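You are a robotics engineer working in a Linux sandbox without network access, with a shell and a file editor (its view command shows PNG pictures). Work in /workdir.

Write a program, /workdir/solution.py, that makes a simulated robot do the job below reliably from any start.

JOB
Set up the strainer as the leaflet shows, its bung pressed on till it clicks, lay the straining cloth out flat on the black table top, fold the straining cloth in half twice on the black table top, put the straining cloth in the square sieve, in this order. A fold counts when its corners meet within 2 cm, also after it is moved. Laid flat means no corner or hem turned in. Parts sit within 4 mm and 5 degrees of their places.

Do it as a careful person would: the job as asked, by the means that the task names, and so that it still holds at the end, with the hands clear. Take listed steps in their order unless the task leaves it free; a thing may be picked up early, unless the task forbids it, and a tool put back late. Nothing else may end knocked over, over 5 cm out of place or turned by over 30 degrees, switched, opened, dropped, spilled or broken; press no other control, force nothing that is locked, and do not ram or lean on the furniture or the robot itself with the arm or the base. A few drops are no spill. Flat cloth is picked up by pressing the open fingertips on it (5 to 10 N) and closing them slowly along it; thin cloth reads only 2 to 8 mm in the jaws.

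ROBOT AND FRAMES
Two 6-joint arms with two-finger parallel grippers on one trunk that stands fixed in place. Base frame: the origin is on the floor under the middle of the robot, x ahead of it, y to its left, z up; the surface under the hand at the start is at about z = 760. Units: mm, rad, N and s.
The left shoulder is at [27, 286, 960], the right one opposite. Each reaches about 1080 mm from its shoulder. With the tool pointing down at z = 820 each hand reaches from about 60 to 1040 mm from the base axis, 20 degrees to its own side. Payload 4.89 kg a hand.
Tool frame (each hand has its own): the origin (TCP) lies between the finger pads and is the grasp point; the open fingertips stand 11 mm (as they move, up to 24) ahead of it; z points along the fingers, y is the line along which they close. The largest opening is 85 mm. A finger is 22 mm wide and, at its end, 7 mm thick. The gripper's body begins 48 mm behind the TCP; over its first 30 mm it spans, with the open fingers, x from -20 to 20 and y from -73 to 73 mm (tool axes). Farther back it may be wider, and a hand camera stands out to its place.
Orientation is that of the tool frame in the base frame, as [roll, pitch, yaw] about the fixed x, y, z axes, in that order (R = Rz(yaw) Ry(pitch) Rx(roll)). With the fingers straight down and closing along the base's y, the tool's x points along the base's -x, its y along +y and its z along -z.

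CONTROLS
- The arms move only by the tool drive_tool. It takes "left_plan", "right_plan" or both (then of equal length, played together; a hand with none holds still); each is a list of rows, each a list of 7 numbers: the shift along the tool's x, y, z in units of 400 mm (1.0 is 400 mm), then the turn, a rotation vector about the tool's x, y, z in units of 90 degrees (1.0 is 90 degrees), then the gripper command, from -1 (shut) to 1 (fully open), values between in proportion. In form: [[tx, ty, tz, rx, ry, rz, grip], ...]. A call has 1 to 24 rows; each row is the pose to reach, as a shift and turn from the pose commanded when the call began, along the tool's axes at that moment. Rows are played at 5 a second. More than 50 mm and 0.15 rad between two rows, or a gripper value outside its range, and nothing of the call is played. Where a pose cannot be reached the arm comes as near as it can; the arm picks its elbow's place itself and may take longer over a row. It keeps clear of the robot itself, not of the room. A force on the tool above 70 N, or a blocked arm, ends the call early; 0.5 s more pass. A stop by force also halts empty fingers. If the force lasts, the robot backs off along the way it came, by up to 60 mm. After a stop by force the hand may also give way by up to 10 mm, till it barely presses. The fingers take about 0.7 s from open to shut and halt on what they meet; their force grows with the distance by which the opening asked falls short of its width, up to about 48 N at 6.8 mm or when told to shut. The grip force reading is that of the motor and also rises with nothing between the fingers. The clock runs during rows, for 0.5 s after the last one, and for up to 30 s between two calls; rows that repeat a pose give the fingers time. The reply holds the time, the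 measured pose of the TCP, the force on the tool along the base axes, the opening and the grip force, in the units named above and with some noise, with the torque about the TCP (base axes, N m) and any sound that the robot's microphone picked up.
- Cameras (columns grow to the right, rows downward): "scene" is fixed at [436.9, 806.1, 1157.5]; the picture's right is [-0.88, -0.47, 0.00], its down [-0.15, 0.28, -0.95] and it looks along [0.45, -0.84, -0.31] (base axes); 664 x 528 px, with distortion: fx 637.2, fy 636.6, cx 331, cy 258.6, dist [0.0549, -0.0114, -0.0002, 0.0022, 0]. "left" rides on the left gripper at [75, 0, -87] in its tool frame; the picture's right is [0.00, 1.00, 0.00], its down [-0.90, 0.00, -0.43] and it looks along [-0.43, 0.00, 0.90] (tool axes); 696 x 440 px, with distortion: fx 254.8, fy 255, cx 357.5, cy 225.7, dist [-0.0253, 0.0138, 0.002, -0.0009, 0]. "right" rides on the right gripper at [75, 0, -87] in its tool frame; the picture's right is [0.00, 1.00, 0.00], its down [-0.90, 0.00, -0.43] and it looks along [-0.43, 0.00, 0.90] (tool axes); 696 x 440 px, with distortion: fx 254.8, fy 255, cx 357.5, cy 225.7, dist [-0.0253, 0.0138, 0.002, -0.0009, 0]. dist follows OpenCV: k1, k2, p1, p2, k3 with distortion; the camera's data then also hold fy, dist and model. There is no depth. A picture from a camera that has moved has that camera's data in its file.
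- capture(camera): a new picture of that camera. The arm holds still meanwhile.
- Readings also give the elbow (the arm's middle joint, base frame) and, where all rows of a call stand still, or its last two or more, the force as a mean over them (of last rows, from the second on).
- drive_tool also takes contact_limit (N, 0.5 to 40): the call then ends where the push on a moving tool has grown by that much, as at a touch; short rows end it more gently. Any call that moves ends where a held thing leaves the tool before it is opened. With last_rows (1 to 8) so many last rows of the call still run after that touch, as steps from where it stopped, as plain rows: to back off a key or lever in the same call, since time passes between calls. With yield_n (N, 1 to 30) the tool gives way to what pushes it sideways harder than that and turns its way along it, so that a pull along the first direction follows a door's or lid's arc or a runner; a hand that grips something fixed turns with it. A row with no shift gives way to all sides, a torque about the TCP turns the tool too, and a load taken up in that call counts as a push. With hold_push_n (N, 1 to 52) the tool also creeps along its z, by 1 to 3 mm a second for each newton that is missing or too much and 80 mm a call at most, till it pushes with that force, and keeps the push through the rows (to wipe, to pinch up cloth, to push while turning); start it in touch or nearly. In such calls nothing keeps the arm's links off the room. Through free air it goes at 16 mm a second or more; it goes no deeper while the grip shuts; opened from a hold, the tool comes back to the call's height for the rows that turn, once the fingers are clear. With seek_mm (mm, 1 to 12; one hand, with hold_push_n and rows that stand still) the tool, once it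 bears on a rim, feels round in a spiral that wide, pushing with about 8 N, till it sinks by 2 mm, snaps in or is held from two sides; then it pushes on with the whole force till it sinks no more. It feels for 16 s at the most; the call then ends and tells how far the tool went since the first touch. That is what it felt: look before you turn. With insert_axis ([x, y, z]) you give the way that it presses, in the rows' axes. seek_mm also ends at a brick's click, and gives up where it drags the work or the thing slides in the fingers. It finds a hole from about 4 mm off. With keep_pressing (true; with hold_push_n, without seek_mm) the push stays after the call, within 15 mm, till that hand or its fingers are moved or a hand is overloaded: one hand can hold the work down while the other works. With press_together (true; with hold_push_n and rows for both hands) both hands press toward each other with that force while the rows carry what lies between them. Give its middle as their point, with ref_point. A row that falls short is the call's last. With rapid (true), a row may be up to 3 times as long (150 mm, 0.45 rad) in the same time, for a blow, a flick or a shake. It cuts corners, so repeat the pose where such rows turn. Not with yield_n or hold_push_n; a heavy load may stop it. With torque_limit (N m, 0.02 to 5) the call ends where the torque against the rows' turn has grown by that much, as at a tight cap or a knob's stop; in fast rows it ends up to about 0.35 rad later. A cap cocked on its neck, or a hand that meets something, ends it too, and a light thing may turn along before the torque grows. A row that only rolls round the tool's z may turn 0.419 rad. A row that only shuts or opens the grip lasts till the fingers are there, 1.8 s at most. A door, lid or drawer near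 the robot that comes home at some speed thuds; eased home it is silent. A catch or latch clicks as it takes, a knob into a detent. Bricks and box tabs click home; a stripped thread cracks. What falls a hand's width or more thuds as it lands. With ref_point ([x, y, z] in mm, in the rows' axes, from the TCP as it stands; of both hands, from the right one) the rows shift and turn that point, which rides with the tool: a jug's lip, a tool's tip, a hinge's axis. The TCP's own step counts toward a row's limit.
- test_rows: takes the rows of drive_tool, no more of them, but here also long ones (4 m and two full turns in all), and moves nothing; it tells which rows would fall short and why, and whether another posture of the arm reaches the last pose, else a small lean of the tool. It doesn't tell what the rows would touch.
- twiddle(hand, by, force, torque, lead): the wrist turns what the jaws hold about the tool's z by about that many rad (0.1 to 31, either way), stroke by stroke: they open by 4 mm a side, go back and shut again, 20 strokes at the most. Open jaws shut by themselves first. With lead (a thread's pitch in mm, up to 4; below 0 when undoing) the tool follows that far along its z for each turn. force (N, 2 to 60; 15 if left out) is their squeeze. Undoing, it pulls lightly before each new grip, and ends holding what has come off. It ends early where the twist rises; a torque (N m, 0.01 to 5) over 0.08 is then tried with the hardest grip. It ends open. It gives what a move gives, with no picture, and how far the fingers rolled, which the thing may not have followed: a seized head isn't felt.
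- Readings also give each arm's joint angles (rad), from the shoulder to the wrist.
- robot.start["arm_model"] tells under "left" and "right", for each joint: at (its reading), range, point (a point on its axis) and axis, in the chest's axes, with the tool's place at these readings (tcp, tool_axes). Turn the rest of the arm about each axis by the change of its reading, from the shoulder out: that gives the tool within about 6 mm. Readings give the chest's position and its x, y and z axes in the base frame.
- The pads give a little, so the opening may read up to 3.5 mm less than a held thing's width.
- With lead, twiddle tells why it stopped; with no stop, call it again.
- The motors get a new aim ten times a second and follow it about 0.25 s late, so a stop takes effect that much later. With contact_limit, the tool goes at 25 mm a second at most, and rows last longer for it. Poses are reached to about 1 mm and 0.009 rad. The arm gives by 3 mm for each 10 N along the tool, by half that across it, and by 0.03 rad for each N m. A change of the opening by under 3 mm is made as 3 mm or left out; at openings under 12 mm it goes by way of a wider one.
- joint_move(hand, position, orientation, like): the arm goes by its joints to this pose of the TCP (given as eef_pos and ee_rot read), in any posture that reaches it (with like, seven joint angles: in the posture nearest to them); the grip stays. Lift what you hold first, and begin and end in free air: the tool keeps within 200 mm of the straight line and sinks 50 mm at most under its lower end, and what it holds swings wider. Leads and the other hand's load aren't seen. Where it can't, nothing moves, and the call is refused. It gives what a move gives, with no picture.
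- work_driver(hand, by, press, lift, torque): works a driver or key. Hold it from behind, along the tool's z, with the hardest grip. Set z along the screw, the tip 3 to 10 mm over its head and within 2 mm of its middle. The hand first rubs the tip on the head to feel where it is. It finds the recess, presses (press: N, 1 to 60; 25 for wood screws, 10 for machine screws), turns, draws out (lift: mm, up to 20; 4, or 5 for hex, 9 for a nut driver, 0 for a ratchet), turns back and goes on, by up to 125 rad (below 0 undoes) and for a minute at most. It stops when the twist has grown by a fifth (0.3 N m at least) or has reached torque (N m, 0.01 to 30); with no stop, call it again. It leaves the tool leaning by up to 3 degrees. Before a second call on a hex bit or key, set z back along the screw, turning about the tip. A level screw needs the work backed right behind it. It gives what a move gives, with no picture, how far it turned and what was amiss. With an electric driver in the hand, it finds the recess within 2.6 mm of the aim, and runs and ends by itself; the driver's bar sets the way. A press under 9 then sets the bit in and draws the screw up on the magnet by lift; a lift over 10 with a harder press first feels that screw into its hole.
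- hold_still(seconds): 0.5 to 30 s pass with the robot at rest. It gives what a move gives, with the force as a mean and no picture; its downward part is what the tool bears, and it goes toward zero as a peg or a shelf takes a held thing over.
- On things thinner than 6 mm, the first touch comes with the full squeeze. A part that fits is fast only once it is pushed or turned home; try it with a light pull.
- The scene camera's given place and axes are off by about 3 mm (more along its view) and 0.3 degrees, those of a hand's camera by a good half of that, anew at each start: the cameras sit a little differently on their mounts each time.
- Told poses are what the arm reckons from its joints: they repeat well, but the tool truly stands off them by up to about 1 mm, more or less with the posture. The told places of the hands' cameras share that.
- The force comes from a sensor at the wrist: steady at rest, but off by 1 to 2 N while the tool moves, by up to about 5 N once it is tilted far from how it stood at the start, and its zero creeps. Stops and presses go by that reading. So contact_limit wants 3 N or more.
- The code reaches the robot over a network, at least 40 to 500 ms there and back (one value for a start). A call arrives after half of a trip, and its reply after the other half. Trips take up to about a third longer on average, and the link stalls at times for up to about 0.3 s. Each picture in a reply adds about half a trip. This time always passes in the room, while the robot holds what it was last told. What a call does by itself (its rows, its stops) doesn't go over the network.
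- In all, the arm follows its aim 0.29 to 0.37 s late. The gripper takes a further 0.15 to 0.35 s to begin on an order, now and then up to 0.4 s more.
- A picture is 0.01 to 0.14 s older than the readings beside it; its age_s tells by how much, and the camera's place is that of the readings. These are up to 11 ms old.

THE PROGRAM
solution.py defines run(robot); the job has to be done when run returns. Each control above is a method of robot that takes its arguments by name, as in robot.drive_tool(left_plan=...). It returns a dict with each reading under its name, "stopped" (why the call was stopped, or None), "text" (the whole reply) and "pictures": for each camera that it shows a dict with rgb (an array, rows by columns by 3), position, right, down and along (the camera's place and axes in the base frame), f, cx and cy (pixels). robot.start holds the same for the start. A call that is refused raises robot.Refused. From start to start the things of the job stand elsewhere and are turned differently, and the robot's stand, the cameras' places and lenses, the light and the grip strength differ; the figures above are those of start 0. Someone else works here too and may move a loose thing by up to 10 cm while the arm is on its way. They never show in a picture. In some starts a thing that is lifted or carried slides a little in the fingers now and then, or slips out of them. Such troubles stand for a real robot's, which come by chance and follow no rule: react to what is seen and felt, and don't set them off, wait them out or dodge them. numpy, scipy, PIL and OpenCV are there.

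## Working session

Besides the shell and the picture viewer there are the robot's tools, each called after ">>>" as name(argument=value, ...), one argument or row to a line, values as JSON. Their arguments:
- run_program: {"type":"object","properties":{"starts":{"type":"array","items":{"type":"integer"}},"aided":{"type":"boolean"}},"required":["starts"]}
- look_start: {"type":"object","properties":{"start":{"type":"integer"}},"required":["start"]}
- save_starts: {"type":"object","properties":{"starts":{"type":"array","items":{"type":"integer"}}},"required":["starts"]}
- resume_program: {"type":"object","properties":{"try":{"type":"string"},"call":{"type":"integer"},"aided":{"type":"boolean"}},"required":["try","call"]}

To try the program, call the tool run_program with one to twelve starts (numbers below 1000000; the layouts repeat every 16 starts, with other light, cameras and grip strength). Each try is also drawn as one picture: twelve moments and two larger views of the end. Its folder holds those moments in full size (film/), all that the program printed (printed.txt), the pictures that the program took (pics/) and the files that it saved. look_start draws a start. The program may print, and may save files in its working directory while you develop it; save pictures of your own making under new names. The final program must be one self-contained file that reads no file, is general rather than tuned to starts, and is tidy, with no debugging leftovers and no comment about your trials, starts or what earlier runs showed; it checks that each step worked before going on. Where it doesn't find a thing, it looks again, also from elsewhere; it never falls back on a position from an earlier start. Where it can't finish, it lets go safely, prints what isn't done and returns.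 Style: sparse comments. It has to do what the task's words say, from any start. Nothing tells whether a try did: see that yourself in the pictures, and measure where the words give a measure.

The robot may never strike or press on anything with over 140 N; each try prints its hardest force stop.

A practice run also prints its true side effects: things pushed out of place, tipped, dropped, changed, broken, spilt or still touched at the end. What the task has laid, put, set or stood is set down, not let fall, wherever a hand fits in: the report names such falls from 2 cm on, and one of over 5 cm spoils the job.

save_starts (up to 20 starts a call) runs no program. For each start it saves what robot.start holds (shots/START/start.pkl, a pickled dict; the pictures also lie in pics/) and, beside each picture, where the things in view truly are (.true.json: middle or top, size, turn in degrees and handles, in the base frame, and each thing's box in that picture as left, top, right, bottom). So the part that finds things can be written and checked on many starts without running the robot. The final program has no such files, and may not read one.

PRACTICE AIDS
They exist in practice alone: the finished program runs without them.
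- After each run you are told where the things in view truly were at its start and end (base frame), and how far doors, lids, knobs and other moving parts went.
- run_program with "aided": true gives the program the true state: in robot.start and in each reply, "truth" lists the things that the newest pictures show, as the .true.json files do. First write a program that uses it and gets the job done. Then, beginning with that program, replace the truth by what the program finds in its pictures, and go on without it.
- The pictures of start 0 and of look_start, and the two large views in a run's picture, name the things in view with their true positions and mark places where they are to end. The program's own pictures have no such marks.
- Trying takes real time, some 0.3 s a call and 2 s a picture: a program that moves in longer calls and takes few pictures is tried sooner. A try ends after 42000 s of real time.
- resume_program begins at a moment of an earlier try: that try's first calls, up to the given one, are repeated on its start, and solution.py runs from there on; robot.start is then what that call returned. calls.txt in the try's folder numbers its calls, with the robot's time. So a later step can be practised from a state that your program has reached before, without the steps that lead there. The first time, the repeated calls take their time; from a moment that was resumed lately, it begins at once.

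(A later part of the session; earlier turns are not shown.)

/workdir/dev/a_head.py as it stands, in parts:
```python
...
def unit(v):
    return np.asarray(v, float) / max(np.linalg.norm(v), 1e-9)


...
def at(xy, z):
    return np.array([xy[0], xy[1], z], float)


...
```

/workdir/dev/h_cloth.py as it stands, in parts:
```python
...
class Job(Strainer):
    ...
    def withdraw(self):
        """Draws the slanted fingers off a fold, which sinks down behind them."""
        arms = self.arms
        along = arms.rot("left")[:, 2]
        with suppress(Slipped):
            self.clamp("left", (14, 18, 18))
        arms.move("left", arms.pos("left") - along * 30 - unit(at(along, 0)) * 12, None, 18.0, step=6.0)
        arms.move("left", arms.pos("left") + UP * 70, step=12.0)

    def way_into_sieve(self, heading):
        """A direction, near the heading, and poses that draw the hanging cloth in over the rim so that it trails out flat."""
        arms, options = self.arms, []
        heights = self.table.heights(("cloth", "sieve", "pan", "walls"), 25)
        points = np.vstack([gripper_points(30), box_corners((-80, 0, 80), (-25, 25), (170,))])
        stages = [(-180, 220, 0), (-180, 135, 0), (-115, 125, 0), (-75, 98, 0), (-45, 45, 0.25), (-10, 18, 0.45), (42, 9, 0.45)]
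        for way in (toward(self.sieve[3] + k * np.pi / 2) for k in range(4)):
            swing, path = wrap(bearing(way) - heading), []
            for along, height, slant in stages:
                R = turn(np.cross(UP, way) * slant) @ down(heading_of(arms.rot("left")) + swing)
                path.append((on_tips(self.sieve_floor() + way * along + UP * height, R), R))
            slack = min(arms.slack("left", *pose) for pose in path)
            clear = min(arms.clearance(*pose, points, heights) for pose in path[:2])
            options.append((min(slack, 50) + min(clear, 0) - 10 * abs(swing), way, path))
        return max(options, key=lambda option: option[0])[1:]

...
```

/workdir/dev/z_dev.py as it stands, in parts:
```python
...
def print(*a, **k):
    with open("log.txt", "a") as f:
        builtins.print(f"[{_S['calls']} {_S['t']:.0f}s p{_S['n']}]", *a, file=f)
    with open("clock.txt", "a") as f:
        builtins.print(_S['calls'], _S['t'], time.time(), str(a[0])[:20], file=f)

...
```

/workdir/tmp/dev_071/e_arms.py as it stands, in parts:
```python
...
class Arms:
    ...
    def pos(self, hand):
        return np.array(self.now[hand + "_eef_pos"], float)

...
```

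View /workdir/tmp/a.png

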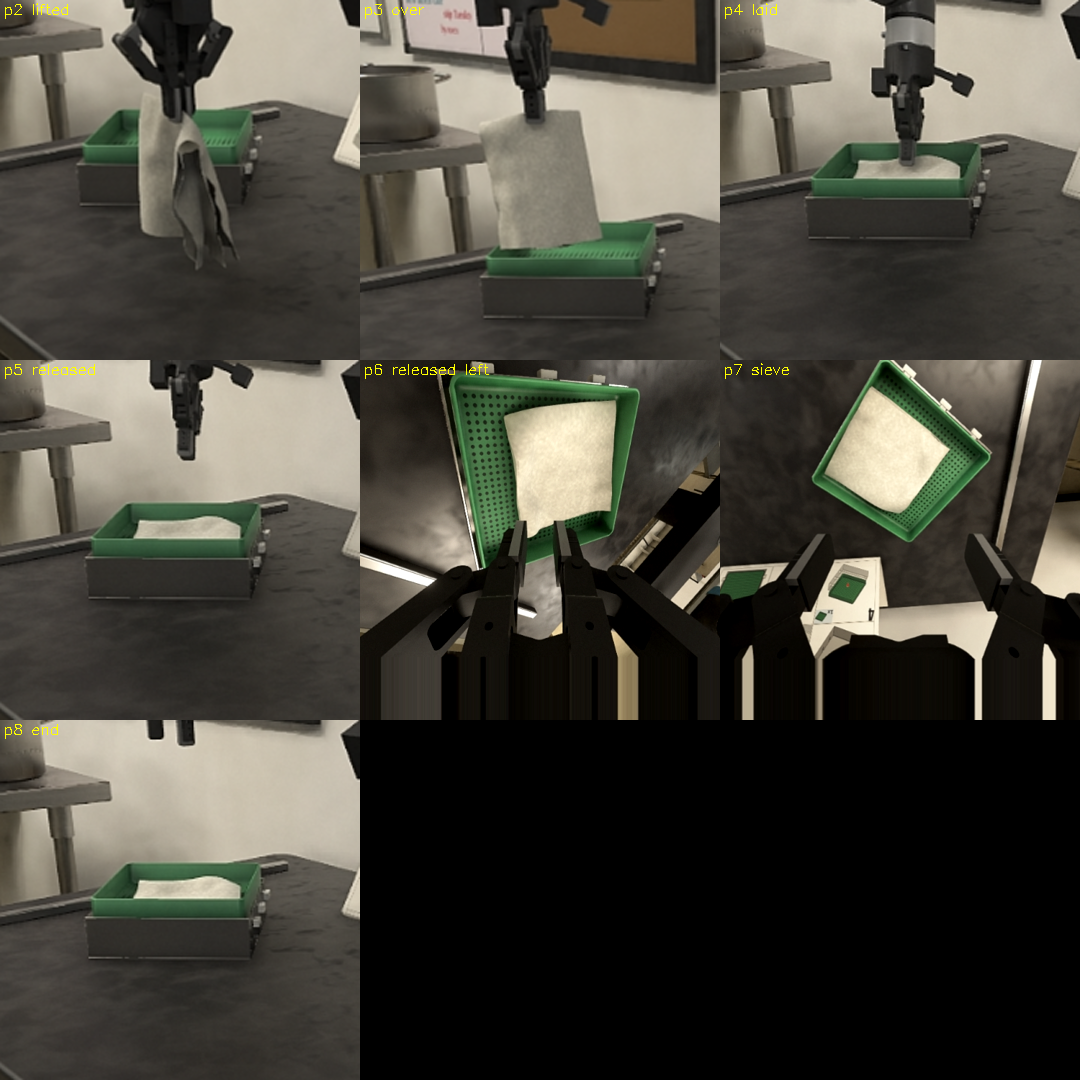

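```bash
cd /workdir; python3 - <<'E'
s=open('dev/h_cloth.py').read()
s=s.replace("(-10, 18, 0.45), (42, 9, 0.45)]","(-5, 18, 0.45), (59, 9, 0.45)]")
s=s.replace('arms.pos("left") - along * 30 - unit(at(along, 0)) * 12, None, 18.0','arms.pos("left") - along * 36 - unit(at(along, 0)) * 4, None, 18.0')
open('dev/h_cloth.py','w').write(s)
E
grep -n -v "truth" runs/086_start95/log.txt | awk '/ASSEMBLED/{p=1} !p' | cut -c1-230 | tail -70
```

```text
1:[15 29s p8] pan [676.44 358.98   1.48] [-0.75  1.8  -1.56 -0.   -0.   -0.  ] 0.9896907216494846 5.063605964183807
2:[20 40s p10] bung [416.37 138.59 772.  ] [0. 0. 1.] [-260.07 -220.39   12.  ]
3:[26 54s p11] recheck [ 0.1  -0.67 -0.  ] 1.0
4:[31 62s p11] touch [ 0.76  0.38 -5.8 ] [ 0.4 -0.1 -1.4]
5:[32 65s p11]    >> heard: snap
6:[32 65s p11] pushed [  0.96   0.38 -13.7 ] [-10.4   2.1  43.2]
7:[38 76s p13] bung [676.68 358.99 777.97] [0. 0. 1.] [ 0.13  0.68 17.97]
8:[38 76s p13] recheck [-0.44  0.96  0.  ] 1.0
9:[45 91s p16] bar [ 357.   -165.08  781.75    1.47   -0.  ] 1.0
10:[52 107s p18] recheck [0.08 0.17 0.  ] 1.0
11:[52 107s p18] in hand [0.09 0.37 0.25] [-0.2   0.93] 1.0
12:[54 109s p19] recheck [ 0.54 -0.33  0.  ] 1.0
13:[54 109s p19] in hand [-0.03 -0.13  0.15] [-0.04 -0.24] 1.0
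14:[56 117s p19] insert 0 1.6 [-0.1   0.36 12.47] [-0.2  0.4  0.2] [-0.06 -0.03  0.  ]
15:[57 119s p19]   down [-0.38  0.13  0.57] [0.  0.  1.1] [-0.12  0.03  0.  ]
16:[66 136s p22] bar [ 402.79 -169.2   781.88    1.47   -0.  ] 1.0
17:[73 152s p24] recheck [-0.2 -0.6 -0. ] 1.0
18:[73 152s p24] in hand [ 0.52 -0.22  0.32] [-0.33  0.71] 1.0
19:[75 154s p25] recheck [ 0.24  0.44 -0.  ] 0.9506172839506173
20:[75 154s p25] in hand [-0.31  0.22  0.1 ] [-0.01 -0.2 ] 1.0
21:[77 162s p25] insert 0 1.6 [ 0.43 -0.44 16.52] [0.  0.  0.3] [ 0.   -0.03 -0.01]
22:[78 164s p25]   down [ 0.12 -0.36  0.82] [-0.4  0.4  2.9] [-0.25 -0.03 -0.02]
23:[87 181s p28] bar [ 448.33 -173.88  782.05    1.47   -0.  ] 1.0
24:[94 196s p30] recheck [-0.4  -0.74  0.  ] 0.90625
25:[94 196s p30] in hand [-0.1   0.61  0.86] [-0.05  0.89] 1.0
26:[96 199s p31] recheck [ 0.66  0.27 -0.  ] 0.9466666666666667
27:[96 199s p31] in hand [-0.35 -0.51  0.04] [-0.07 -0.24] 1.0
28:[98 206s p31] insert 0 1.6 [ 0.64  0.07 14.59] [ 0.3 -0.3  0.5] [0.02 0.04 0.01]
29:[99 209s p31]   down [-0.24 -0.2   0.59] [-0.7 -0.2  2.6] [-0.15  0.   -0.03]
30:[105 218s p33] recheck [-1.3   0.61  0.  ] 0.9711538461538461
31:[105 218s p33] seated? 0 [ 0.01 -0.59  1.36 -0.   -0.  ] 0.951417004048583
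32:[105 218s p33] seated? 1 [ 0.11 -0.03  1.09  0.   -0.  ] 0.9855072463768116
33:[105 218s p33] seated? 2 [ 0.83 -0.87  1.8  -0.01 -0.  ] 0.7898550724637681
34:[109 225s p35] sieve [ 669.3  -221.73  804.24    1.42   -0.     -0.01] 1.0
35:[109 225s p35] sieve off [  -6.41 -580.83  -40.26] -3.655206204334012
36:[111 230s p36] still [0.8  1.06 1.49 0.   0.   0.  ] 1.0
37:[123 258s p38] sieve [437.22 104.44 795.38  -0.    -0.    -0.  ] 1.0
38:[123 258s p38] sieve off [-238.49 -254.67  -49.12] 4.786294981126628
39:[125 263s p39] still [ 0.08 -0.21  1.03 -0.   -0.   -0.  ] 1.0
40:[130 274s p40] recheck [ 0.39 -0.67 -0.01] 1.0
41:[132 280s p40] insert (0, 0) [ 0.47  0.07 -0.25] [ 0.2  0.2 -0.6] [ 0.02  0.13 -0.01]
42:[138 290s p42] sieve [675.88 357.21 844.24   1.47   0.    -0.  ] 1.0
43:[138 290s p42] sieve off [-0.22 -1.22 -0.26] -0.6246556456914759
```

```bash
cd /workdir; cat dev/f_strainer.py | sed -n 1,420p
```

```text
# ---------------------------------------------------------------- the job

class Bench:
    """Finding things, and the grasps that all parts share."""

    def __init__(self, robot):
        self.table = Table()
        self.arms = Arms(robot, self.table)
        self.pan = self.sieve = self.sighting = self.lead = None
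        self.pan_lost, self.first_views = False, []

    def overview(self, shift=0.0):
        views = []
        for x, lean in ((400.0, -0.1), (690.0, 0.0)):
            self.arms.move_all({h: [(at(self.arms.pos(h), max(self.arms.pos(h)[2], TABLE + 300)),),
                                    ([x + shift, y + shift, TABLE + 440], down(0, lean), 85.0)]
                                for h, y in zip(HANDS, (260, -210))}, 48.0)
            views += [self.arms.look(h) for h in HANDS]
        return views

    def survey(self):
        table = self.table
        for shift in (0.0, 60.0, -50.0):
            views = self.overview(shift)
            pan = search_pan(views)
            if pan is not None and table.find_top(views) and table.find_board(views) and table.find_leaflet(views):
                break
        else:
            raise Mishap("the table, the pan, the board or the leaflet can't be seen")
        self.set_pan(pan)
        table.trim_top()
        self.note_loose_things(views)
        self.first_views = views
        self.calibrate_on_pan()
        return True

    def note_loose_things(self, views):
        table = self.table
        sieve = search_sieve(views, table.grid)
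        if sieve is not None:
            self.mark_sieve(sieve)
        cloth = table.cloth_in(views)
        if cloth is not None:
            table.things["cloth"] = morph(cloth, cv2.MORPH_DILATE, 1), CLOTH_HEAP

    def set_pan(self, pose):
        self.pan = pose
        grid = self.table.grid
        outer, inner = (grid.polygon(square(pose, pose[2], PAN_SIDE + extra)) for extra in (2, -12))
        self.table.things.update(pan=(outer, PAN_HEIGHT), walls=(outer & ~inner, PAN_HEIGHT))

    def mark_sieve(self, pose):
        self.table.mark("sieve", square(pose, pose[3], SIEVE_SIDE + 2), pose[2] - TABLE + 2)

    def pan_point(self, x=0.0, y=0.0, z=0.0):
        return at(self.pan, TABLE) + turn(UP * self.pan[2]) @ [x, y, z]

    def calibrate_on_pan(self):
        """Measures the pan from several sides, and with it how the left camera sits on its hand."""
        arms = self.arms
        for _ in range(3):
            rim = self.pan_point(z=PAN_HEIGHT)
            radial = bearing(rim - arms.base["left"])
            views = [arms.inspect("left", rim, radial + h, height, ahead)
                     for h, height, ahead in ((0.1, 300, 50), (1.6, 250, 30), (-1.3, 260, 30), (-1.3, 170, 40))]
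            pose, mount, share = fit_outline(views, [v.grey for v in views], pan_outline, self.pan, [20, 20, 0.2], 2,
                                             (9, 4, 2.5, 2), arms.mount["left"])
            notches = notch_evidence(views, pose)
            log("pan", pose, mount, share, notches)
            if share > 0.8 and abs(notches) > 1.5:
                pose[2] = wrap(pose[2] + (notches < 0) * np.pi / 2, np.pi)
                arms.mount["left"] = mount
                return self.set_pan(pose)
            self.search_for_pan()
        raise Mishap("the pan can't be made out")

    def search_for_pan(self):
        pose = search_pan(self.overview(np.random.uniform(-40, 40)))
        if pose is not None:
            self.set_pan(pose)

    def recheck_pan(self, view):
        """Follows small shifts of the pan; a large one is a mishap."""
        for reaches in ((4, 2.5, 2), (14, 7, 3, 2)):
            pose, _, share = fit_outline([view], [view.grey], pan_outline, self.pan, [3, 3, 0.03], 2, reaches)
            if share > 0.7:
                break
        log("recheck", pose - self.pan, share)
        if share < 0.55:
            raise PanMoved("the pan isn't where it was")
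        self.set_pan(pose)

    def best_pose(self, hand, options, opening, without):
        """Of (position, rotation, merit) the best one that the hand reaches without touching anything else."""
        arms, points = self.arms, gripper_points(opening)
        maps = [self.table.heights(without, margin) for margin in (0, 6, 15)]
        best = None
        for p, R, merit, *rest in options:
            slack = min(arms.slack(hand, p, R), arms.slack(hand, p + UP * 110, R))
            clear = [arms.clearance(p, R, points, heights) > -1.5 for heights in maps]
            score = merit + min(slack, 40) / 40 + 3 * clear[0] + sum(clear)
            hard = arms.clearance(p, R, points, self.table.heights(without + ("cloth",))) if not clear[0] else 0
            if slack > 0 and hard > -1.5 and (best is None or score > best[0]):
                best = score, p, R, *rest
        return None if best is None else best[1:]

    def grasp(self, hand, p, R, opening, shut, widths, still_there=None):
        """Goes down to p with the fingers open, shuts them, and checks that they hold something of that width."""
        arms = self.arms
        arms.travel(hand, p + UP * 32, R, opening)
        if still_there and not still_there(arms.look(hand)):
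            raise Mishap("it has been moved")
        touched = arms.move(hand, p, R, step=5.0, contact_limit=6)
        if touched and arms.pos(hand)[2] > p[2] + 6:
            arms.move(hand, p + UP * 50)
            raise Mishap("the fingers met something on the way down")
        if touched:
            arms.move(hand, arms.pos(hand) + UP * 0.8)
        arms.jaws(hand, shut)
        if not widths[0] < arms.width(hand) < widths[1]:
            arms.jaws(hand, opening)
            arms.move(hand, p + UP * 50)
            raise Mishap("the fingers didn't get hold of it")

    def let_go(self, hand, opening, rise=45.0):
        arms = self.arms
        arms.jaws(hand, opening)
        arms.load[hand] = np.zeros((0, 3))
        arms.move(hand, arms.pos(hand) - arms.rot(hand)[:, 2] * rise, step=20.0)

    def set_down(self, hand, p, R, opening):
        """Lowers what the hand holds till it stands, about at the pose p, and lets go."""
        arms = self.arms
        arms.travel(hand, p + UP * 14, R, step=32.0)
        arms.move(hand, p - UP * 8, R, step=4.0, contact_limit=4)
        self.let_go(hand, opening)

    def free_spot(self, size, yaws, without=(), near=(480.0, 0.0), hands=HANDS):
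        """The place and yaw for a rectangle on the bare table, within the hands' reach and near a given place."""
        grid, room = self.table.grid, self.table.room(without).astype(np.float32)
        reach = np.max([np.linalg.norm(grid.xy - self.arms.base[h][:2], axis=2) for h in hands], axis=0)
        cost = 0.03 * np.linalg.norm(grid.xy - near[:2], axis=2)
        cost += np.maximum(reach - 760, 0) + np.maximum(340 - grid.xy[..., 0], 0)
        half = norm(size) / 2 + grid.step
        window = Grid((-half, -half), (half, half), grid.step)
        best = None
        for k, yaw in enumerate(yaws):
            kernel = window.polygon(square((0, 0), yaw, *size)).astype(np.uint8)
            taken = cv2.filter2D((room == 0).astype(np.float32), -1, kernel / kernel.sum())
            score = np.minimum(cv2.erode(room, kernel), 30) - 300 * taken - cost - 0.5 * k
            cell = np.unravel_index(np.argmax(score), grid.shape)
            if best is None or score[cell] > best[0]:
                best = score[cell], grid.place(cell), yaw
        return best[1:]

    def recover(self):
        """After a mishap: sets down whatever a hand still holds, and lifts both hands clear."""
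        arms = self.arms
        arms.rest()
        for hand in HANDS:
            try:
                if len(arms.load[hand]):
                    self.lead = arms.pos(hand) + arms.rot(hand) @ arms.load[hand].mean(0)
                if len(arms.load[hand]) and arms.width(hand) > 0.6 and arms.asked[hand] < arms.width(hand):
                    p, R = arms.pos(hand), arms.rot(hand)
                    load = arms.load[hand] @ R.T
                    middle, size, angle = cv2.minAreaRect(load[:, :2].astype(np.float32))
                    spot, _ = self.free_spot(np.array(size) + 60, [np.radians(angle)], near=p, hands=(hand,))
                    self.set_down(hand, at(spot - middle, TABLE - load[:, 2].min()), R, arms.width(hand) + 16)
                    self.lead = spot
            except Mishap as mishap:
                print("while setting down:", mishap)
            arms.load[hand] = np.zeros((0, 3))
            try:
                if arms.asked[hand] < 14:
                    arms.jaws(hand, arms.width(hand) + 14)
                arms.move(hand, at(arms.pos(hand), max(arms.pos(hand)[2], TABLE + 150)), step=25.0)
            except Mishap as mishap:
                print("while lifting clear:", mishap)
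                with suppress(Mishap):
                    arms.move(hand, arms.pos(hand) + UP * 40, down(heading_of(arms.rot(hand))), step=10.0)

    def persist(self, what, step, tries):
        """Repeats a step till it reports that its work is done."""
        for _ in range(tries):
            try:
                if self.pan_lost:
                    self.search_for_pan()
                    self.calibrate_on_pan()
                    self.pan_lost = False
                if step():
                    return
            except Mishap as mishap:
                print(f"{what}: {mishap}")
                self.pan_lost |= isinstance(mishap, PanMoved)
                self.recover()
                self.sighting = None
        raise GiveUp(f"no success with {what}")


class Strainer(Bench):
    """The leaflet's steps: bung, bars, sieve."""

    def __init__(self, robot):
        super().__init__(robot)
        self.filled, self.misses, self.strays = set(), [], []
        self.pressed = False

    def look_round(self):
        views = self.overview(np.random.uniform(-40, 40))
        self.note_loose_things(views)
        return views

    def nearer_hand(self, p, reach=860):
        return "left" if norm((p[:3] - self.arms.base["left"])[:2]) < reach or p[1] > -60 else "right"

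    # ------------------------------------------------------------ bung

    def measure_bung(self, hand, near):
        """The bung's middle, the direction of its closed end, and a picture from above."""
        radial = bearing(near - self.arms.base[hand])
        views = [self.arms.inspect(hand, near, radial, 230, 100)]
        outline = red_blob(views[0], near)
        if outline is not None:
            near = views[0].on_plane(outline.mean(0), near[2])
        views.append(self.arms.inspect(hand, near, radial, 180, 0))
        found = fit_bung(views, near) or fit_bung(views[1:], near)
        if found is None:
            raise Mishap("the bung isn't where it was")
        centre, axis = found
        if centre[2] < TABLE + BUNG_SIZE / 2 + 5 and not self.table.grid.value(self.table.things["pan"][0], centre)[0]:
            centre = views[1].on_plane(views[1].project(centre), TABLE + BUNG_SIZE / 2)
        view = views[1]
        if axis[2] < 0.5:
            view = self.arms.inspect(hand, centre, radial + wrap(bearing(axis) - radial, np.pi), 160, 110)
            axis = axis * np.sign(axis @ (view.pos - centre))
        return centre, -axis if shows_hole(view, centre, axis) else axis, views[1]

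    def take_bung(self, hand, centre, view, frames, bite):
        """Grips the bung in the best of some (rotation, merit), keeping the fingertips off the cloth."""
        arms, options = self.arms, []
        light = np.log(whiteness(view) + 20)
        for R, merit in frames:
            p = centre - R[:, 2] * (tip_length(BUNG_SIZE) - bite)
            feet = box_corners(np.linspace(-13, 13, 7), (-27, -22, -18, -15, 15, 18, 22, 27), (0,))
            feet = at(centre, TABLE + 6) + feet @ turn(UP * heading_of(R)).T
            swing = abs(wrap(heading_of(R) - heading_of(arms.rot(hand))))
            options.append((p, R, merit - 0.1 * swing - 12 * view.sample(light, feet).mean()))
        pose = self.best_pose(hand, options, 36, ("bung", "pan", "cloth"))
        if pose is None:
            return None
        self.grasp(hand, *pose, 36, 17, (19.5, 26))
        p, R = arms.pos(hand), arms.rot(hand)
        held = R.T @ (centre - p) * [1, 0, 1]
        arms.load[hand] = held + box_corners((-12, 12), (-12, 12), (-12, 12)) @ R
        arms.move(hand, p + UP * 25, step=12.0)
        return held

    def put_bung_down(self, hand, held, frames):
        place = at(self.free_spot(np.array([90.0, 90.0]), [0.0])[0], TABLE + BUNG_SIZE / 2)
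        options = []
        for swing in np.radians(np.arange(-180, 180, 15)):
            for R in (turn(UP * swing) @ R for R in frames):
                options.append((place - R @ held, R, -0.2 * abs(wrap(heading_of(R) - heading_of(self.arms.rot(hand))))))
        pose = self.best_pose(hand, options, 36, ())
        if pose is None:
            raise Mishap("no way to set the bung down")
        self.set_down(hand, *pose, 44)
        return place

    def turn_bung(self, hand, centre, axis, view):
        """Gives a bung that isn't upright a quarter turn, or else brings it to where there is room for that."""
        lying = abs(axis[2]) < 0.5
        headings = bearing(axis) + np.array([0, np.pi]) if lying else np.radians(np.arange(-180, 180, 20))
        frames = [(down(h, lean), 0.0) for h in headings for lean in (0.58, -0.99)
                  if not lying or lean * (toward(h) @ axis) < 0]
        held = self.take_bung(hand, centre, view, frames, 2.0)
        if held is not None:
            R = self.arms.rot(hand)
            return self.put_bung_down(hand, held, [turn(unit(np.cross(UP, R[:, 2])) * np.pi / 2) @ R])
        held = self.take_bung(hand, centre, view, [(down(h, lean), -abs(lean)) for h in headings for lean in (0, 0.3, -0.3)], 5.0)
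        if held is None:
            raise Mishap("no way to reach the bung")
        return self.put_bung_down(hand, held, [self.arms.rot(hand)])

    def press_bung(self, held):
        """Sets the held bung on the nipple and pushes till it clicks."""
        arms = self.arms
        grip = arms.rot("left")
        nipple = self.pan_point(z=NIPPLE_TOP + BUNG_SIZE / 2)
        options = []
        for swing in np.radians(np.arange(-180, 180, 15)):
            R = turn(UP * swing) @ grip
            options.append((nipple - R @ held, R, -0.2 * abs(wrap(heading_of(R) - bearing(nipple - arms.base["left"])))))
        pose = self.best_pose("left", options, 40, ("pan",))
        if pose is None:
            raise Mishap("no way to reach the nipple")
        p, R = pose
        arms.travel("left", p + UP * 130, R, step=36.0)
        self.recheck_pan(arms.look("left"))
        p = self.pan_point(z=NIPPLE_TOP + BUNG_SIZE / 2) - R @ held
        arms.move("left", p + UP * 8, R, step=30.0)
        arms.settle("left", p + UP * 8, R)
        arms.sounds = ""
        arms.move("left", p - UP * 16, R, step=3.0, contact_limit=6)
        log("touch", arms.pos("left") - p, arms.force("left"))
        arms.load["left"] = np.zeros((0, 3))
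        if not self.clicked():
            seek = {"seek_mm": 4} if arms.pos("left")[2] > p[2] - 3 else {}
            arms.play({"left": [(arms.pos("left"), arms.rot("left"), 0.0)] * 8},
                      hold_push_n=45, insert_axis=(R.T @ -UP).tolist(), **seek)
        log("pushed", arms.pos("left") - p, arms.force("left"))
        self.let_go("left", 40, 70)

    def clicked(self):
        return "snap" in self.arms.sounds or "click" in self.arms.sounds

    def push_bung_home(self, centre):
        """Presses on the bung's top with the shut fingertips."""
        arms = self.arms
        top = centre + UP * (BUNG_SIZE / 2 + tip_length(0))
        options = [(top, down(h), -abs(wrap(h - heading_of(arms.rot("left"))))) for h in np.radians(np.arange(0, 360, 15))]
        pose = self.best_pose("left", options, 0, ("pan",))
        if pose is None:
            raise Mishap("no way to reach the nipple")
        arms.travel("left", top + UP * 60, pose[1], 0.0)
        arms.move("left", top + UP * 6, pose[1], step=25.0)
        arms.settle("left", top + UP * 6, pose[1])
        arms.move("left", top - UP * 8, pose[1], step=3.0, contact_limit=6)
        arms.play({"left": [(arms.pos("left"), arms.rot("left"), 0.0)] * 15}, hold_push_n=52)
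        log("pressed", arms.pos("left") - top, arms.force("left"))
        arms.move("left", top + UP * 60, step=20.0)

    def fit_bung_step(self):
        if self.sighting is None:
            self.sighting = search_bung(self.look_round(), self.table.grid)
            if self.sighting is None:
                return False
        near, self.sighting = self.sighting, None
        hand = self.nearer_hand(near)
        centre, axis, view = self.measure_bung(hand, near)
        log("bung", centre, axis, centre - self.pan_point())
        if axis[2] < 0.5:
            self.sighting = self.turn_bung(hand, centre, axis, view)
            return False
        if norm((centre - self.pan_point())[:2]) < 100:
            self.recheck_pan(view)
        if norm((centre - self.pan_point())[:2]) < 5:
            if centre[2] < TABLE + BUNG_SEAT + 4 and (self.clicked() or self.pressed):
                return True
            self.push_bung_home(centre)
            self.pressed = True
        else:
            frames = [(down(h, lean), -2 * lean) for h in np.radians(np.arange(-180, 180, 15)) for lean in (0, 0.15, 0.3)]
            held = self.take_bung(hand, centre, view, frames, 2.0)
            if held is None:
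                raise Mishap("no way to reach the bung")
            if hand == "right":
                self.sighting = self.put_bung_down(hand, held, [self.arms.rot(hand)])
                return False
            self.press_bung(held)
        self.sighting = self.pan_point(z=BUNG_SEAT)
        return False

    # ------------------------------------------------------------ bars

    def seat(self, notch):
        return self.pan_point(0, NOTCHES[notch], NOTCH_FLOOR + BAR_HEIGHT / 2)

    def loose_bars(self, view, z, near=None):
        """The bars in a picture that aren't in their notches."""
        table = self.table
        window = () if near is None else (near[:2] - 280, near[:2] + 280)
        return [b for b in search_bars(view, z, *window)
                if table.grid.value(table.top & (table.leaflet == 0), b)[0]
                and all(norm(view.on_plane(view.project(b[:3]), self.seat(n)[2]) - self.seat(n)) > 25 for n in self.filled)]

    def find_bar(self):
        """A loose bar: where one was last lost, else on the rails, else anywhere."""
        arms, table = self.arms, self.table
        board = table.grid.xy[table.things["board"][0]]
        places = [(board[board[:, 0] < board[:, 0].min() + 200].mean(0), "right", BAR_ON_RAILS)]
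        if self.lead is not None:
            places.insert(0, (self.lead, self.nearer_hand(at(self.lead, TABLE)), TABLE + 12))
        self.lead = None
        for place, hand, z in places:
            view = arms.inspect(hand, at(place, z), bearing(at(place, z) - arms.base[hand]) * (z < BAR_ON_RAILS), 340, 70)
            bars = [b for b in self.loose_bars(view, z, place) if not self.missed(b) and bar_clarity(view, b) > 0.25]
            if bars:
                return min(bars, key=lambda b: b[0] if z == BAR_ON_RAILS else norm(b[:2] - place[:2]))
        self.filled = self.seated_bars()
        if len(self.filled) == 3:
            return None
        bars = [(bar_clarity(v, b) - self.missed(b), b) for v in self.look_round()
                for z in (TABLE + 12, TABLE + 50) for b in self.loose_bars(v, z)]
        return max(bars, key=lambda b: b[0])[1] if bars else None

    def missed(self, bar):
        return sum(norm(bar[:2] - miss[:2]) < 25 for miss in self.misses)

    def measure_bar(self, hand, near):
        """A bar's pose, seen from its side and from above, and whether it lies flat. Other bars go on the map."""
        arms = self.arms
        radial = bearing(near[:3] - arms.base[hand])
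        across = radial + wrap(near[3] + np.pi / 2 - radial, np.pi)
        levels = (near[2], TABLE + 8, TABLE + 38, TABLE + 66)
        views = [arms.inspect(hand, near[:3], across, 215, 100)]
        found = next((bars for bars in (self.loose_bars(views[0], z, near) for z in levels) if bars), None)
        if found is None:
            self.misses.append(near)
            raise Mishap("the bar isn't where it was")
        first, *others = sorted(found, key=lambda b: norm(b[:2] - near[:2]))
        across = radial + wrap(first[3] + np.pi / 2 - radial, np.pi)
        views.append(arms.inspect(hand, first[:3], across, 190, 0))

        def starts():
            yield first
            for z in levels:
                for second in self.loose_bars(views[1], z, first):
```

```bash
cd /workdir; cat dev/f_strainer.py | sed -n 420,745p
```

```text
                for second in self.loose_bars(views[1], z, first):
                    if abs(wrap(second[3] - first[3], np.pi)) < 0.4 and norm(second[:2] - first[:2]) < 70:
                        yield from (bar_from_ends(views, [first, second]) + [0, 0, 0, 0, k] for k in (0, 0.12, -0.12))

        pose, share = first, 0.0
        for start in starts():
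            fit = fit_outline(views, [whiteness(v) for v in views], bar_outline, start, [20, 20, 15, 0.2, 0.2], 3, (12, 6, 3, 2))
            if fit[2] > share and TABLE < fit[0][2] < TABLE + 100:
                pose, _, share = fit
            if share > 0.88:
                break
        log("bar", pose, share)
        if share < 0.45 or share < 0.8 and bar_clarity(views[0], pose) < 0.15:
            self.misses.append(near)
            raise Mishap("the bar can't be made out")
        if hand == "right" and share > 0.9 and not arms.mount[hand].any() and abs(pose[2] - BAR_ON_RAILS) < 8:
            pose = self.calibrate_on_bar(views, pose, across)
        self.note_bars(others, pose)
        return pose, share > 0.88 and abs(pose[4]) < 0.05

    def note_bars(self, seen, replaced=None):
        """Puts loose bars on the map, in place of those that were noted near a pose."""
        self.strays = [b for b in self.strays if replaced is None or norm(b[:2] - replaced[:2]) > 130] + list(seen)
        taken = [self.table.grid.polygon(square(b, b[3], BAR_LENGTH, BAR_WIDTH)) for b in self.strays]
        height = max([b[2] - TABLE + BAR_HEIGHT / 2 for b in self.strays], default=0.0)
        self.table.things["bars"] = np.any(taken + [np.zeros_like(self.table.top)], axis=0), height

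    def calibrate_on_bar(self, views, pose, across):
        """A bar on its rails lies at a known height, which tells how the right camera sits on its hand."""
        radial = bearing(pose[:3] - self.arms.base["right"])
        views = views + [self.arms.inspect("right", pose[:3], across + 1.5 * np.sign(radial - across + 1e-6), 240, 60)]
        start = np.r_[pose[:2], BAR_ON_RAILS, pose[3], 0]
        fitted, mount, share = fit_outline(views, [whiteness(v) for v in views], bar_outline, start,
                                           [20, 20, 0.3, 0.2, 0.002], 3, (9, 4, 2.5, 2), np.zeros(6))
        log("calibrated", fitted, mount * [1, 1, 1, 1000, 1000, 1000], share)
        if share < 0.85:
            return pose
        self.arms.mount["right"] = mount
        return fitted

    def bar_grips(self, pose):
        """Tool poses on a bar: best a little off its middle, so that the camera sees the nearer head."""
        for flip in (0, np.pi):
            frame = bar_frame(pose) @ turn(UP * flip)
            for lean, roll in ((0, 0), (0.15, 0), (0, 0.35), (0, -0.35)):
                R = frame @ down(0, lean, roll)
                z = tip_length(BAR_WIDTH) * np.cos(lean) + 11 * np.sin(lean) - BAR_HEIGHT / 2 + 1.2 + 14 * abs(roll)
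                for x in (30, 55, 85):
                    p = pose[:3] + frame @ [-x - z * np.tan(lean), -z * np.tan(roll), z]
                    yield p, R, -0.06 * x - 4 * lean - 15 * abs(roll), down(0, lean).T, x < 60 and roll == 0

    def take_bar(self, hand, pose, flat):
        """The held bar's middle and axes in the tool's frame, and whether that grip will do for the notches."""
        grip = (self.best_pose(hand, self.bar_grips(pose), 28, ("board", "pan"))
                or self.best_pose(hand, self.bar_grips(pose), 20, ("board", "pan", "bars")))
        if grip is None:
            self.misses.append(pose)
            raise Mishap("no way to reach the bar")
        p, R, frame, neat = grip
        if flat:
            self.grasp(hand, p, R, 28, 0, (7, 13), lambda view: self.bar_fit(view, pose)[1] > 0.5)
        else:
            self.grasp(hand, p + R[:, 2] * 3, R, 32, 0, (7, 17))
        centre = self.arms.rot(hand).T @ (pose[:3] - self.arms.pos(hand)) * [1, 0, 1]
        self.arms.load[hand] = centre + box_corners(np.linspace(-121, 121, 13), (-10, 10), (-6, 5)) @ frame.T
        self.arms.move(hand, self.arms.pos(hand) + UP * 30, step=15.0)
        return centre, frame, neat and flat

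    def bar_fit(self, view, pose):
        """Fits a bar that lies under the camera, starting from where its near head shows."""
        axis = bar_frame(pose)[:, 0] * np.sign(bar_frame(pose)[:, 0] @ view.tool[:, 0])
        xs = BAR_LENGTH / 2 + np.arange(-26, 26.0)
        line = pose[:3] + np.outer(xs, axis) + UP * BAR_HEIGHT / 2
        level = np.log(view.sample(whiteness(view), line) + 20)
        fall = (level[:-3] - level[3:]) * view.sees(line)[3:]
        if fall.max() < 0.15:
            return pose, 0.0
        start = np.r_[pose[:3] + axis * (xs[np.argmax(fall)] + 1.5 - BAR_LENGTH / 2), pose[3:]]
        pose, _, share = fit_outline([view], [whiteness(view)], bar_outline, start, [4, 4, 3, 0.02, 0.05], 3, (12, 6, 3, 2))
        return pose, share

    def bar_in_hand(self, view, centre, frame):
        """The held bar's middle and axes in the tool's frame, as the picture shows them."""
        p, R = self.arms.pos("left"), self.arms.rot("left")
        axis = R @ frame[:, 0]
        start = np.r_[p + R @ centre, bearing(axis), -np.arcsin(axis[2])]
        pose, share = self.bar_fit(view, start)
        log("in hand", R.T @ (pose[:3] - p) - centre, np.degrees(pose[3:] - start[3:]), share)
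        if share < 0.55:
            raise Mishap("the bar has slid in the fingers")
        return R.T @ (pose[:3] - p), R.T @ bar_frame(pose)

    def insert_bar(self, notch, centre, frame):
        """Slides the bar sideways on the rim under a light push till it sinks into its notches."""
        arms = self.arms

        def tool_pose(flip):
            target = turn(UP * (self.pan[2] + flip))
            R = target @ frame.T
            return self.seat(notch) - R @ centre, R, target

        def ease(flip):
            p, R, _ = tool_pose(flip)
            slack = min(arms.slack("left", p, R), arms.slack("left", p + UP * 130, R))
            return min(slack, 40) - 4 * abs(wrap(heading_of(R) - heading_of(arms.rot("left"))))

        flip, rim = max((0, np.pi), key=ease), PAN_HEIGHT - NOTCH_FLOOR
        p, R, _ = tool_pose(flip)
        arms.travel("left", p + UP * 110, R, step=36.0)
        for along, sweep in ((0, 0), (0, 1.6), (0, -2.6), (1.5, 2.6), (-1.5, -2.6), (0, 4)):
            view = arms.look("left")
            self.recheck_pan(view)
            centre, frame = self.bar_in_hand(view, centre, frame)
            p, R, axes = tool_pose(flip)
            if sweep:
                arms.move("left", p + axes @ [along, 0, rim + 3], R, step=10.0)
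                aside = sweep * np.interp(np.arange(24), [0, 3, 8, 18, 23], [0, 0.1, 1, -1, 0])
                arms.play({"left": [(p + axes @ [along, y, rim + 3], R, 0.0) for y in aside]},
                          hold_push_n=3, insert_axis=(R.T @ -UP).tolist())
                log("insert", along, sweep, axes.T @ (arms.pos("left") - p), arms.force("left"), arms.torque("left"))
                if arms.pos("left")[2] < p[2] + rim - 2:
                    arms.move("left", at(arms.pos("left"), p[2] - 4), step=3.0, contact_limit=7)
                log("  down", axes.T @ (arms.pos("left") - p), arms.force("left"), arms.torque("left"))
                if arms.pos("left")[2] < p[2] + 5:
                    return self.let_go("left", 22, 50)
            arms.move("left", p + UP * (rim + 14), R, step=25.0)
        raise Mishap("the bar doesn't go into its notches")

    def seated_bars(self):
        """Which notches hold a bar, going by two pictures of the pan."""
        radial = bearing(self.pan_point() - self.arms.base["left"])
        across = radial + wrap(self.pan[2] + np.pi / 2 - radial, np.pi)
        views = [self.arms.inspect("left", self.pan_point(z=PAN_HEIGHT), across, 260, ahead) for ahead in (100, 10)]
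        self.recheck_pan(views[1])
        seated = set()
        for notch in range(3):
            start = np.r_[self.seat(notch), self.pan[2], 0]
            pose, _, share = fit_outline(views, [whiteness(v) for v in views], bar_outline, start,
                                         [3, 3, 5, 0.02, 0.05], 3, (4, 2.5, 2))
            log("seated?", notch, pose - start, share)
            if share > 0.55 and norm(pose[:3] - start[:3]) < 4.5 and abs(pose[4]) < 0.03:
                seated.add(notch)
        return seated

    def fit_bars_step(self):
        arms = self.arms
        if len(self.filled) == 3:
            self.filled = self.seated_bars()
            return len(self.filled) == 3
        near, self.sighting = self.find_bar() if self.sighting is None else self.sighting, None
        if near is None:
            return False
        hand = self.nearer_hand(near, 800)
        self.lead = near
        centre, frame, neat = self.take_bar(hand, *self.measure_bar(hand, near))
        if hand == "left" and neat:
            notch = min(set(range(3)) - self.filled)
            self.insert_bar(notch, centre, frame)
            self.filled.add(notch)
            self.lead = None
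            return False
        side = np.sign(wrap(bearing(arms.rot(hand) @ frame[:, 0])))
        spot, yaw = self.free_spot(np.array([BAR_LENGTH, 70]), side * np.radians([90, 70, 110, 45, 20]))
        # Let go aslant, a bar that may be on its side comes to lie flat.
        R = turn(UP * yaw) @ turn([0 if neat else -0.7 * side, 0, 0]) @ frame.T
        self.set_down(hand, at(spot, TABLE + (BAR_HEIGHT / 2 if neat else 16)) - R @ centre, R, 28 if neat else 19)
        self.sighting = np.r_[spot, TABLE + BAR_HEIGHT / 2, yaw, 0]
        self.note_bars([self.sighting])
        return False

    # ------------------------------------------------------------ sieve

    def measure_sieve(self, hand, near):
        arms = self.arms
        radial = bearing(near[:3] - arms.base[hand])
        views = [arms.inspect(hand, near[:3], radial, 300, 90)]
        found = search_sieve(views, self.table.grid)
        if found is None:
            raise Mishap("the sieve isn't where it was")
        pixel = views[0].project(found[:3] - UP * 12)
        starts = [np.r_[views[0].on_plane(pixel, z - 18) + UP * 18, found[3:]] for z in (near[2], TABLE + 40, TABLE + 62, TABLE + 85)]
        views.append(arms.inspect(hand, starts[0][:3], radial + 0.8, 240, 10))
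        images, spread = [greenness(v) for v in views], [20, 20, 15, 0.2, 0.1, 0.1]
        pose, _, share = max((fit_outline(views, images, sieve_outline, start, spread, 2, (16, 8, 4, 2.5)) for start in [near] + starts),
                             key=lambda fit: fit[2])
        log("sieve", pose, share)
        if share < 0.6:
            raise Mishap("the sieve can't be made out")
        self.mark_sieve(pose)
        return pose

    def recheck_covered_pan(self):
        """With the sieve in it, two of the pan's walls show from over the corner between them."""
        corner = min(square(self.pan, self.pan[2], PAN_SIDE + 30), key=lambda q: norm(q - self.arms.base["left"][:2]))
        _S["tag"] = "covered"
        view = self.arms.inspect("left", at(corner, TABLE + PAN_HEIGHT), bearing(self.pan[:2] - corner), 260, 0)
        points, outward = pan_outline(self.pan)
        shown = ((view.pos - points) * outward).sum(1) > -40
        pose, _, share = fit_outline([view], [whiteness(view)], lambda pose, _: [part[shown] for part in pan_outline(pose)],
                                     self.pan, [4, 4, 0.03], 2, (6, 4, 2.5, 2))
        log("covered", pose, pose - self.pan, share)
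        if share > 0.6:
            self.set_pan(pose)

    def sieve_grips(self, pose):
        """Tool poses on the middle of each wall, with the sieve's axes seen from that wall."""
        for wall in range(4):
            frame = sieve_frame(pose) @ turn(UP * wall * np.pi / 2)
            for heading in (np.pi / 2, -np.pi / 2):
                p = pose[:3] + frame @ [SIEVE_SIDE / 2 - SIEVE_WALL / 2, 0, tip_length(0) - SIEVE_BITE]
                yield p, frame @ down(heading), frame

    def take_sieve(self, hand, pose):
        """Grips the wall from which the sieve can be brought to its next place."""
        options = []
        self.relay = self.free_spot(np.full(2, SIEVE_SIDE + 10), np.radians([0, 15, -15, 30, -30, 45]), ("sieve",))
        for p, R, frame in self.sieve_grips(pose):
            held = R.T @ (pose[:3] - p), R.T @ frame
            ahead = self.sieve_target(hand, *held)
            if ahead is not None:
                swing = abs(wrap(heading_of(R) - heading_of(ahead[1])))
                options.append((p, R, ahead[2] - 0.15 * swing + (p[2] - pose[2]) / 20, held))
        grip = self.best_pose(hand, options, 30, ("sieve", "board", "pan", "walls"))
        if grip is None:
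            return None
        p, R, (centre, frame) = grip

        def still_there(view):
            now, _, share = fit_outline([view], [greenness(view)], sieve_outline, pose, [3, 3, 3, 0.02, 0.02, 0.02], 2, (9, 4, 2.5))
            log("still", now - pose, share)
            return share > 0.7

        self.grasp(hand, p, R, 30, 0, (0.4, 8), still_there)
        centre = centre + R.T @ (p - self.arms.pos(hand)) * [1, 0, 1]
        edge = np.linspace(-105, 105, 8)
        self.arms.load[hand] = centre + box_corners(edge, edge, (-SIEVE_HEIGHT - 6, 0)) @ frame.T
        del self.table.things["sieve"]
        self.arms.move(hand, self.arms.pos(hand) + UP * 35, step=12.0)
        return centre, frame

    def sieve_target(self, hand, centre, frame):
        """The best tool pose, and its merit, for setting the sieve down: in the pan, or where the left hand gets at it."""
        arms = self.arms
        if hand == "left":
            place, yaw = self.pan_point(z=NOTCH_FLOOR + BAR_HEIGHT + SIEVE_HEIGHT), self.pan[2]
        else:
            place, yaw = at(self.relay[0], TABLE + SIEVE_HEIGHT), self.relay[1]
        heights, points = self.table.heights(("pan", "walls", "sieve", "cloth"), 12), gripper_points(30)
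        options = []
        for k in range(4):
            R = turn(UP * (yaw + k * np.pi / 2)) @ frame.T
            p = place - R @ centre
            slack = min(arms.slack(hand, p, R), arms.slack(hand, p + UP * 110, R))
            if slack > 0 and arms.clearance(p, R, points, heights) > 0:
                options.append((p, R, min(slack, 60) / 60 - norm((p - arms.base[hand])[:2]) / 1000))
        return max(options, key=lambda o: o[2]) if options else None

    def insert_sieve(self, centre, frame):
        """Lowers the sieve where it goes deepest: it may have sagged in the fingers."""
        arms = self.arms
        p, R, _ = self.sieve_target("left", centre, frame)
        arms.travel("left", p + UP * 60 + unit(at(R @ centre, 0)) * 36, R, step=30.0)
        view = arms.look("left")
        view.clear[morph(view.tint(1) > 0.09, cv2.MORPH_DILATE, 6)] = 0
        self.recheck_pan(view)
        p, R, _ = self.sieve_target("left", centre, frame)
        above = PAN_HEIGHT - NOTCH_FLOOR - BAR_HEIGHT + 22

        def lower(nudge):
            q = p + R @ [*nudge, 0]
            arms.move_all({"left": [(at(arms.pos("left"), max(arms.pos("left")[2], p[2] + above)),), (q + UP * above, R)]}, 20.0)
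            arms.move("left", q - UP * 4, R, step=3.0, contact_limit=5)
            log("insert", nudge, arms.pos("left") - q, arms.force("left"), arms.torque("left"))
            return arms.pos("left")[2] - p[2]

        stops = {}
        for nudge in ((0, 0), (4, 0), (-4, 0), (0, 4), (0, -4)):
            stops[nudge] = lower(nudge)
            if stops[nudge] < 4:
                break
        else:
            lower(min(stops, key=lambda nudge: stops[nudge] + 0.5 * norm(nudge)))
        self.let_go("left", 18, 50)

    def fit_sieve_step(self):
        if self.sighting is None:
            self.sighting = search_sieve(self.look_round(), self.table.grid)
            if self.sighting is None:
                return False
        near, self.sighting = self.sighting, None
        hand = self.nearer_hand(near, 800)
        pose = self.measure_sieve(hand, near)
        place = self.pan_point(z=NOTCH_FLOOR + BAR_HEIGHT + SIEVE_HEIGHT)
        log("sieve off", pose[:3] - place, np.degrees(wrap(pose[3] - self.pan[2], np.pi / 2)))
        if norm(pose[:2] - place[:2]) < 3.0 and abs(pose[2] - place[2]) < 3.5 and norm(pose[4:6]) < 0.025:
            self.sieve = pose
            return True
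        held = self.take_sieve(hand, pose)
        if held is None:
            raise Mishap("no way to reach the sieve")
        if hand == "left":
            self.insert_sieve(*held)
            self.sighting = np.r_[place, self.pan[2], 0, 0]
        else:
            p, R, _ = self.sieve_target(hand, *held)
            self.set_down(hand, p, R, 30)
            self.sighting = np.r_[p + R @ held[0], self.relay[1], 0, 0]
        self.mark_sieve(self.sighting)
        return False

    def do_bung(self):
        self.persist("the survey", self.survey, 3)
        self.sighting = search_bung(self.first_views, self.table.grid)
        self.persist("the bung", self.fit_bung_step, 12)

    def do_bars(self):
        self.persist("the bars", self.fit_bars_step, 26)
        self.table.things.pop("bars", None)

    def do_sieve(self):
        self.sighting = search_sieve(self.first_views, self.table.grid)
        self.persist("the sieve", self.fit_sieve_step, 14)
```

```bash
cd /workdir; grep -n -v "truth" runs/086_start95/log.txt | awk '/ASSEMBLED/{p=1} p' | grep -v "corners\|quad\|pinched\|span" | cut -c1-200 | tail -90; dev/py <<'E'
r=Run('086_start95')
last=None
for n,m in enumerate(r.meta,1):
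    t=[(x['name'][:12],np.round(x['centre']).astype(int).tolist()) for x in m['truth'] or [] if x['name'] in('support bar','square sieve','straining pan') and 'centre' in x]
    if n>42 and str(t)!=last: print(n,m['call'],t)
    last=str(t)
E
```

```text
44:[138 290s p42] ASSEMBLED
49:[141 295s p44] ACT hem st0 1
50:[142 295s p44] plan [0] [('left', array([607., 165.]), 0.0), ('right', array([665.,  49.]), 0.0)]
54:[151 330s p45] lay [300. 135.] [-0.99  0.14] 1 1 0.0
59:[161 350s p47] ACT bulge st1 0
60:[162 350s p47] plan [0] [('right', array([387.,   6.]), 0.0), ('left', array([311., 197.]), 0.0)]
64:[170 381s p48] lay [519. 171.] [0.99 0.14] 1 15 0.0
65:[173 390s p48]    >> left hand out of reach, approached as far as the arm can: row 21 (row 21: the arm would meet the robot's body; short by 9.0 mm and 0.0 rad)
66:[173 390s p48] the cloth: the left hand can't get there
71:[184 414s p50] ACT pair st1 2
72:[185 414s p50] plan [0] [('right', array([370., 116.]), 0.0), ('left', array([359., 349.]), 0.0)]
76:[193 437s p51] lay [520. 157.] [1. 0.] 1 2 0.0
83:[207 468s p55] ACT hem st0 1
84:[208 468s p55] plan [0] [('right', array([373.,  54.]), 0.0), ('left', array([433., 257.]), 0.0)]
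88:[216 508s p56] lay [318. 132.] [-0.99  0.14] 1 3 0.0
92:[226 527s p58] ACT smooth
93:[226 527s p58] the cloth: no way to reach the cloth
98:[233 535s p60] ACT pair st0 2
99:[234 535s p60] plan [0] [('right', array([311.,  20.]), 0.0), ('left', array([529., -23.]), 0.0)]
103:[243 563s p61] lay [520. 139.] [1. 0.] 1 0 0.0
108:[255 596s p63] ACT pair st0 2
109:[256 596s p63] plan [0] [('right', array([524., 268.]), 4), ('left', array([262., 292.]), 4)]
111:[264 635s p63] the cloth: the fingers didn't get hold of the cloth
116:[271 644s p65] ACT pair st0 2
117:[272 644s p65] plan [0] [('right', array([253.,  51.]), 0.0), ('left', array([506.,  25.]), 0.0)]
121:[281 669s p66] lay [520. 139.] [1. 0.] 1 0 0.0
125:[293 703s p68] ACT smooth
126:[294 703s p68] plan [0] [('right', array([262., -10.]), 0.0), ('left', array([512., 270.]), 0.0)]
127:[300 715s p68] plan [0] [('right', array([527.,  19.]), 0.0), ('left', array([253., 261.]), 0.0)]
131:[308 730s p70] ACT fold 1
132:[309 730s p70] plan [0] [('right', array([418.,  -9.]), 0.0), ('left', array([392., 260.]), 0.0)]
136:[317 768s p71] lay [419. 147.] [-0.87  0.5 ] 1 16 0.55
140:[326 786s p73] ACT fold 2
141:[327 786s p73] plan [0] [('left', array([471., 117.]), 0.0), ('right', array([522.,  89.]), 0.0)]
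145: [602. 193. 761.]
146: [460. -42. 761.]
147: [486. -21. 763.]]
151:[341 841s p76] lay [442.  82.] [-1.  0.] 1 0 0.7
154:[352 864s p78] sieve [675.86 357.17 844.27   1.47  -0.    -0.  ] 1.0
159:[355 869s p80] ACT pair st0 2
160:[356 869s p80] plan [0] [('right', array([580.,  36.]), 0.0), ('left', array([441., 142.]), 0.0)]
162:[364 890s p80] the cloth: the fingers didn't get hold of the cloth
167:[371 900s p82] ACT pair st0 1
168:[372 900s p82] plan [0] [('right', array([448.,  19.]), 0.0), ('left', array([565., 123.]), 0.0)]
172:[381 926s p83] lay [520. 157.] [1. 0.] 1 2 0.0
177:[393 958s p85] ACT hem st1 1
178:[394 958s p85] plan [0] [('left', array([424., 123.]), 0.0), ('right', array([541.,  74.]), 0.0)]
182:[403 988s p86] lay [318. 132.] [-0.99  0.14] 1 3 0.0
187:[413 1008s p88] ACT pair st2 2
188:[414 1008s p88] plan [0] [('right', array([443.,  48.]), 0.0), ('left', array([416., 181.]), 0.0)]
192:[423 1040s p89] lay [520. 139.] [1. 0.] 1 0 0.0
197:[435 1072s p91] ACT pair st0 2
198:[436 1072s p91] plan [0] [('left', array([498., 274.]), 0.0), ('right', array([309., 108.]), 0.0)]
202:[444 1097s p92] lay [318. 132.] [-0.99  0.14] 1 3 0.0
207:[454 1118s p94] ACT pair st1 2
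208:[455 1118s p94] plan [0] [('right', array([304.,  -8.]), 0.0), ('left', array([433.,  52.]), 0.0)]
210:[463 1144s p94] the cloth: the fingers didn't get hold of the cloth
215:[470 1154s p96] ACT pair st1 2
216:[471 1154s p96] plan [0] [('right', array([297.,   9.]), 0.0), ('left', array([429.,  63.]), 0.0)]
220:[480 1183s p97] lay [520. 139.] [1. 0.] 1 0 0.0
225:[492 1217s p99] ACT pair st0 2
226:[493 1217s p99] plan [0] [('left', array([257., 280.]), 0.0), ('right', array([248.,  20.]), 0.0)]
230:[502 1242s p100] lay [318. 132.] [-0.99  0.14] 1 3 0.0
234:[512 1260s p102] ACT smooth
235:[513 1260s p102] plan [0] [('right', array([299.,   4.]), 0.0), ('left', array([580., 223.]), 0.0)]
236:[519 1273s p102] plan [0] [('right', array([540., -19.]), 0.0), ('left', array([331., 241.]), 0.0)]
241:[527 1288s p104] ACT pair st1 2
242:[528 1288s p104] plan [0] [('right', array([268.,  21.]), 0.0), ('left', array([529., -25.]), 0.0)]
246:[537 1314s p105] lay [520. 139.] [1. 0.] 1 0 0.0
250:[549 1347s p107] ACT smooth
251:[550 1347s p107] plan [0] [('right', array([248.,  30.]), 0.0), ('left', array([519., 276.]), 0.0)]
252:[556 1359s p107] plan [0] [('right', array([513.,  31.]), 0.0), ('left', array([266., 301.]), 0.0)]
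253:[561 1371s p107] Stopped: no success with the cloth. Not done: spread the cloth, fold it twice and put it in the sieve.
103 526 [('straining pa', [677, 360, 790]), ('support bar', [746, 353, 803]), ('support bar', [677, 360, 803]), ('support bar', [608, 371, 814]), ('square sieve', [677, 362, 838])]
```

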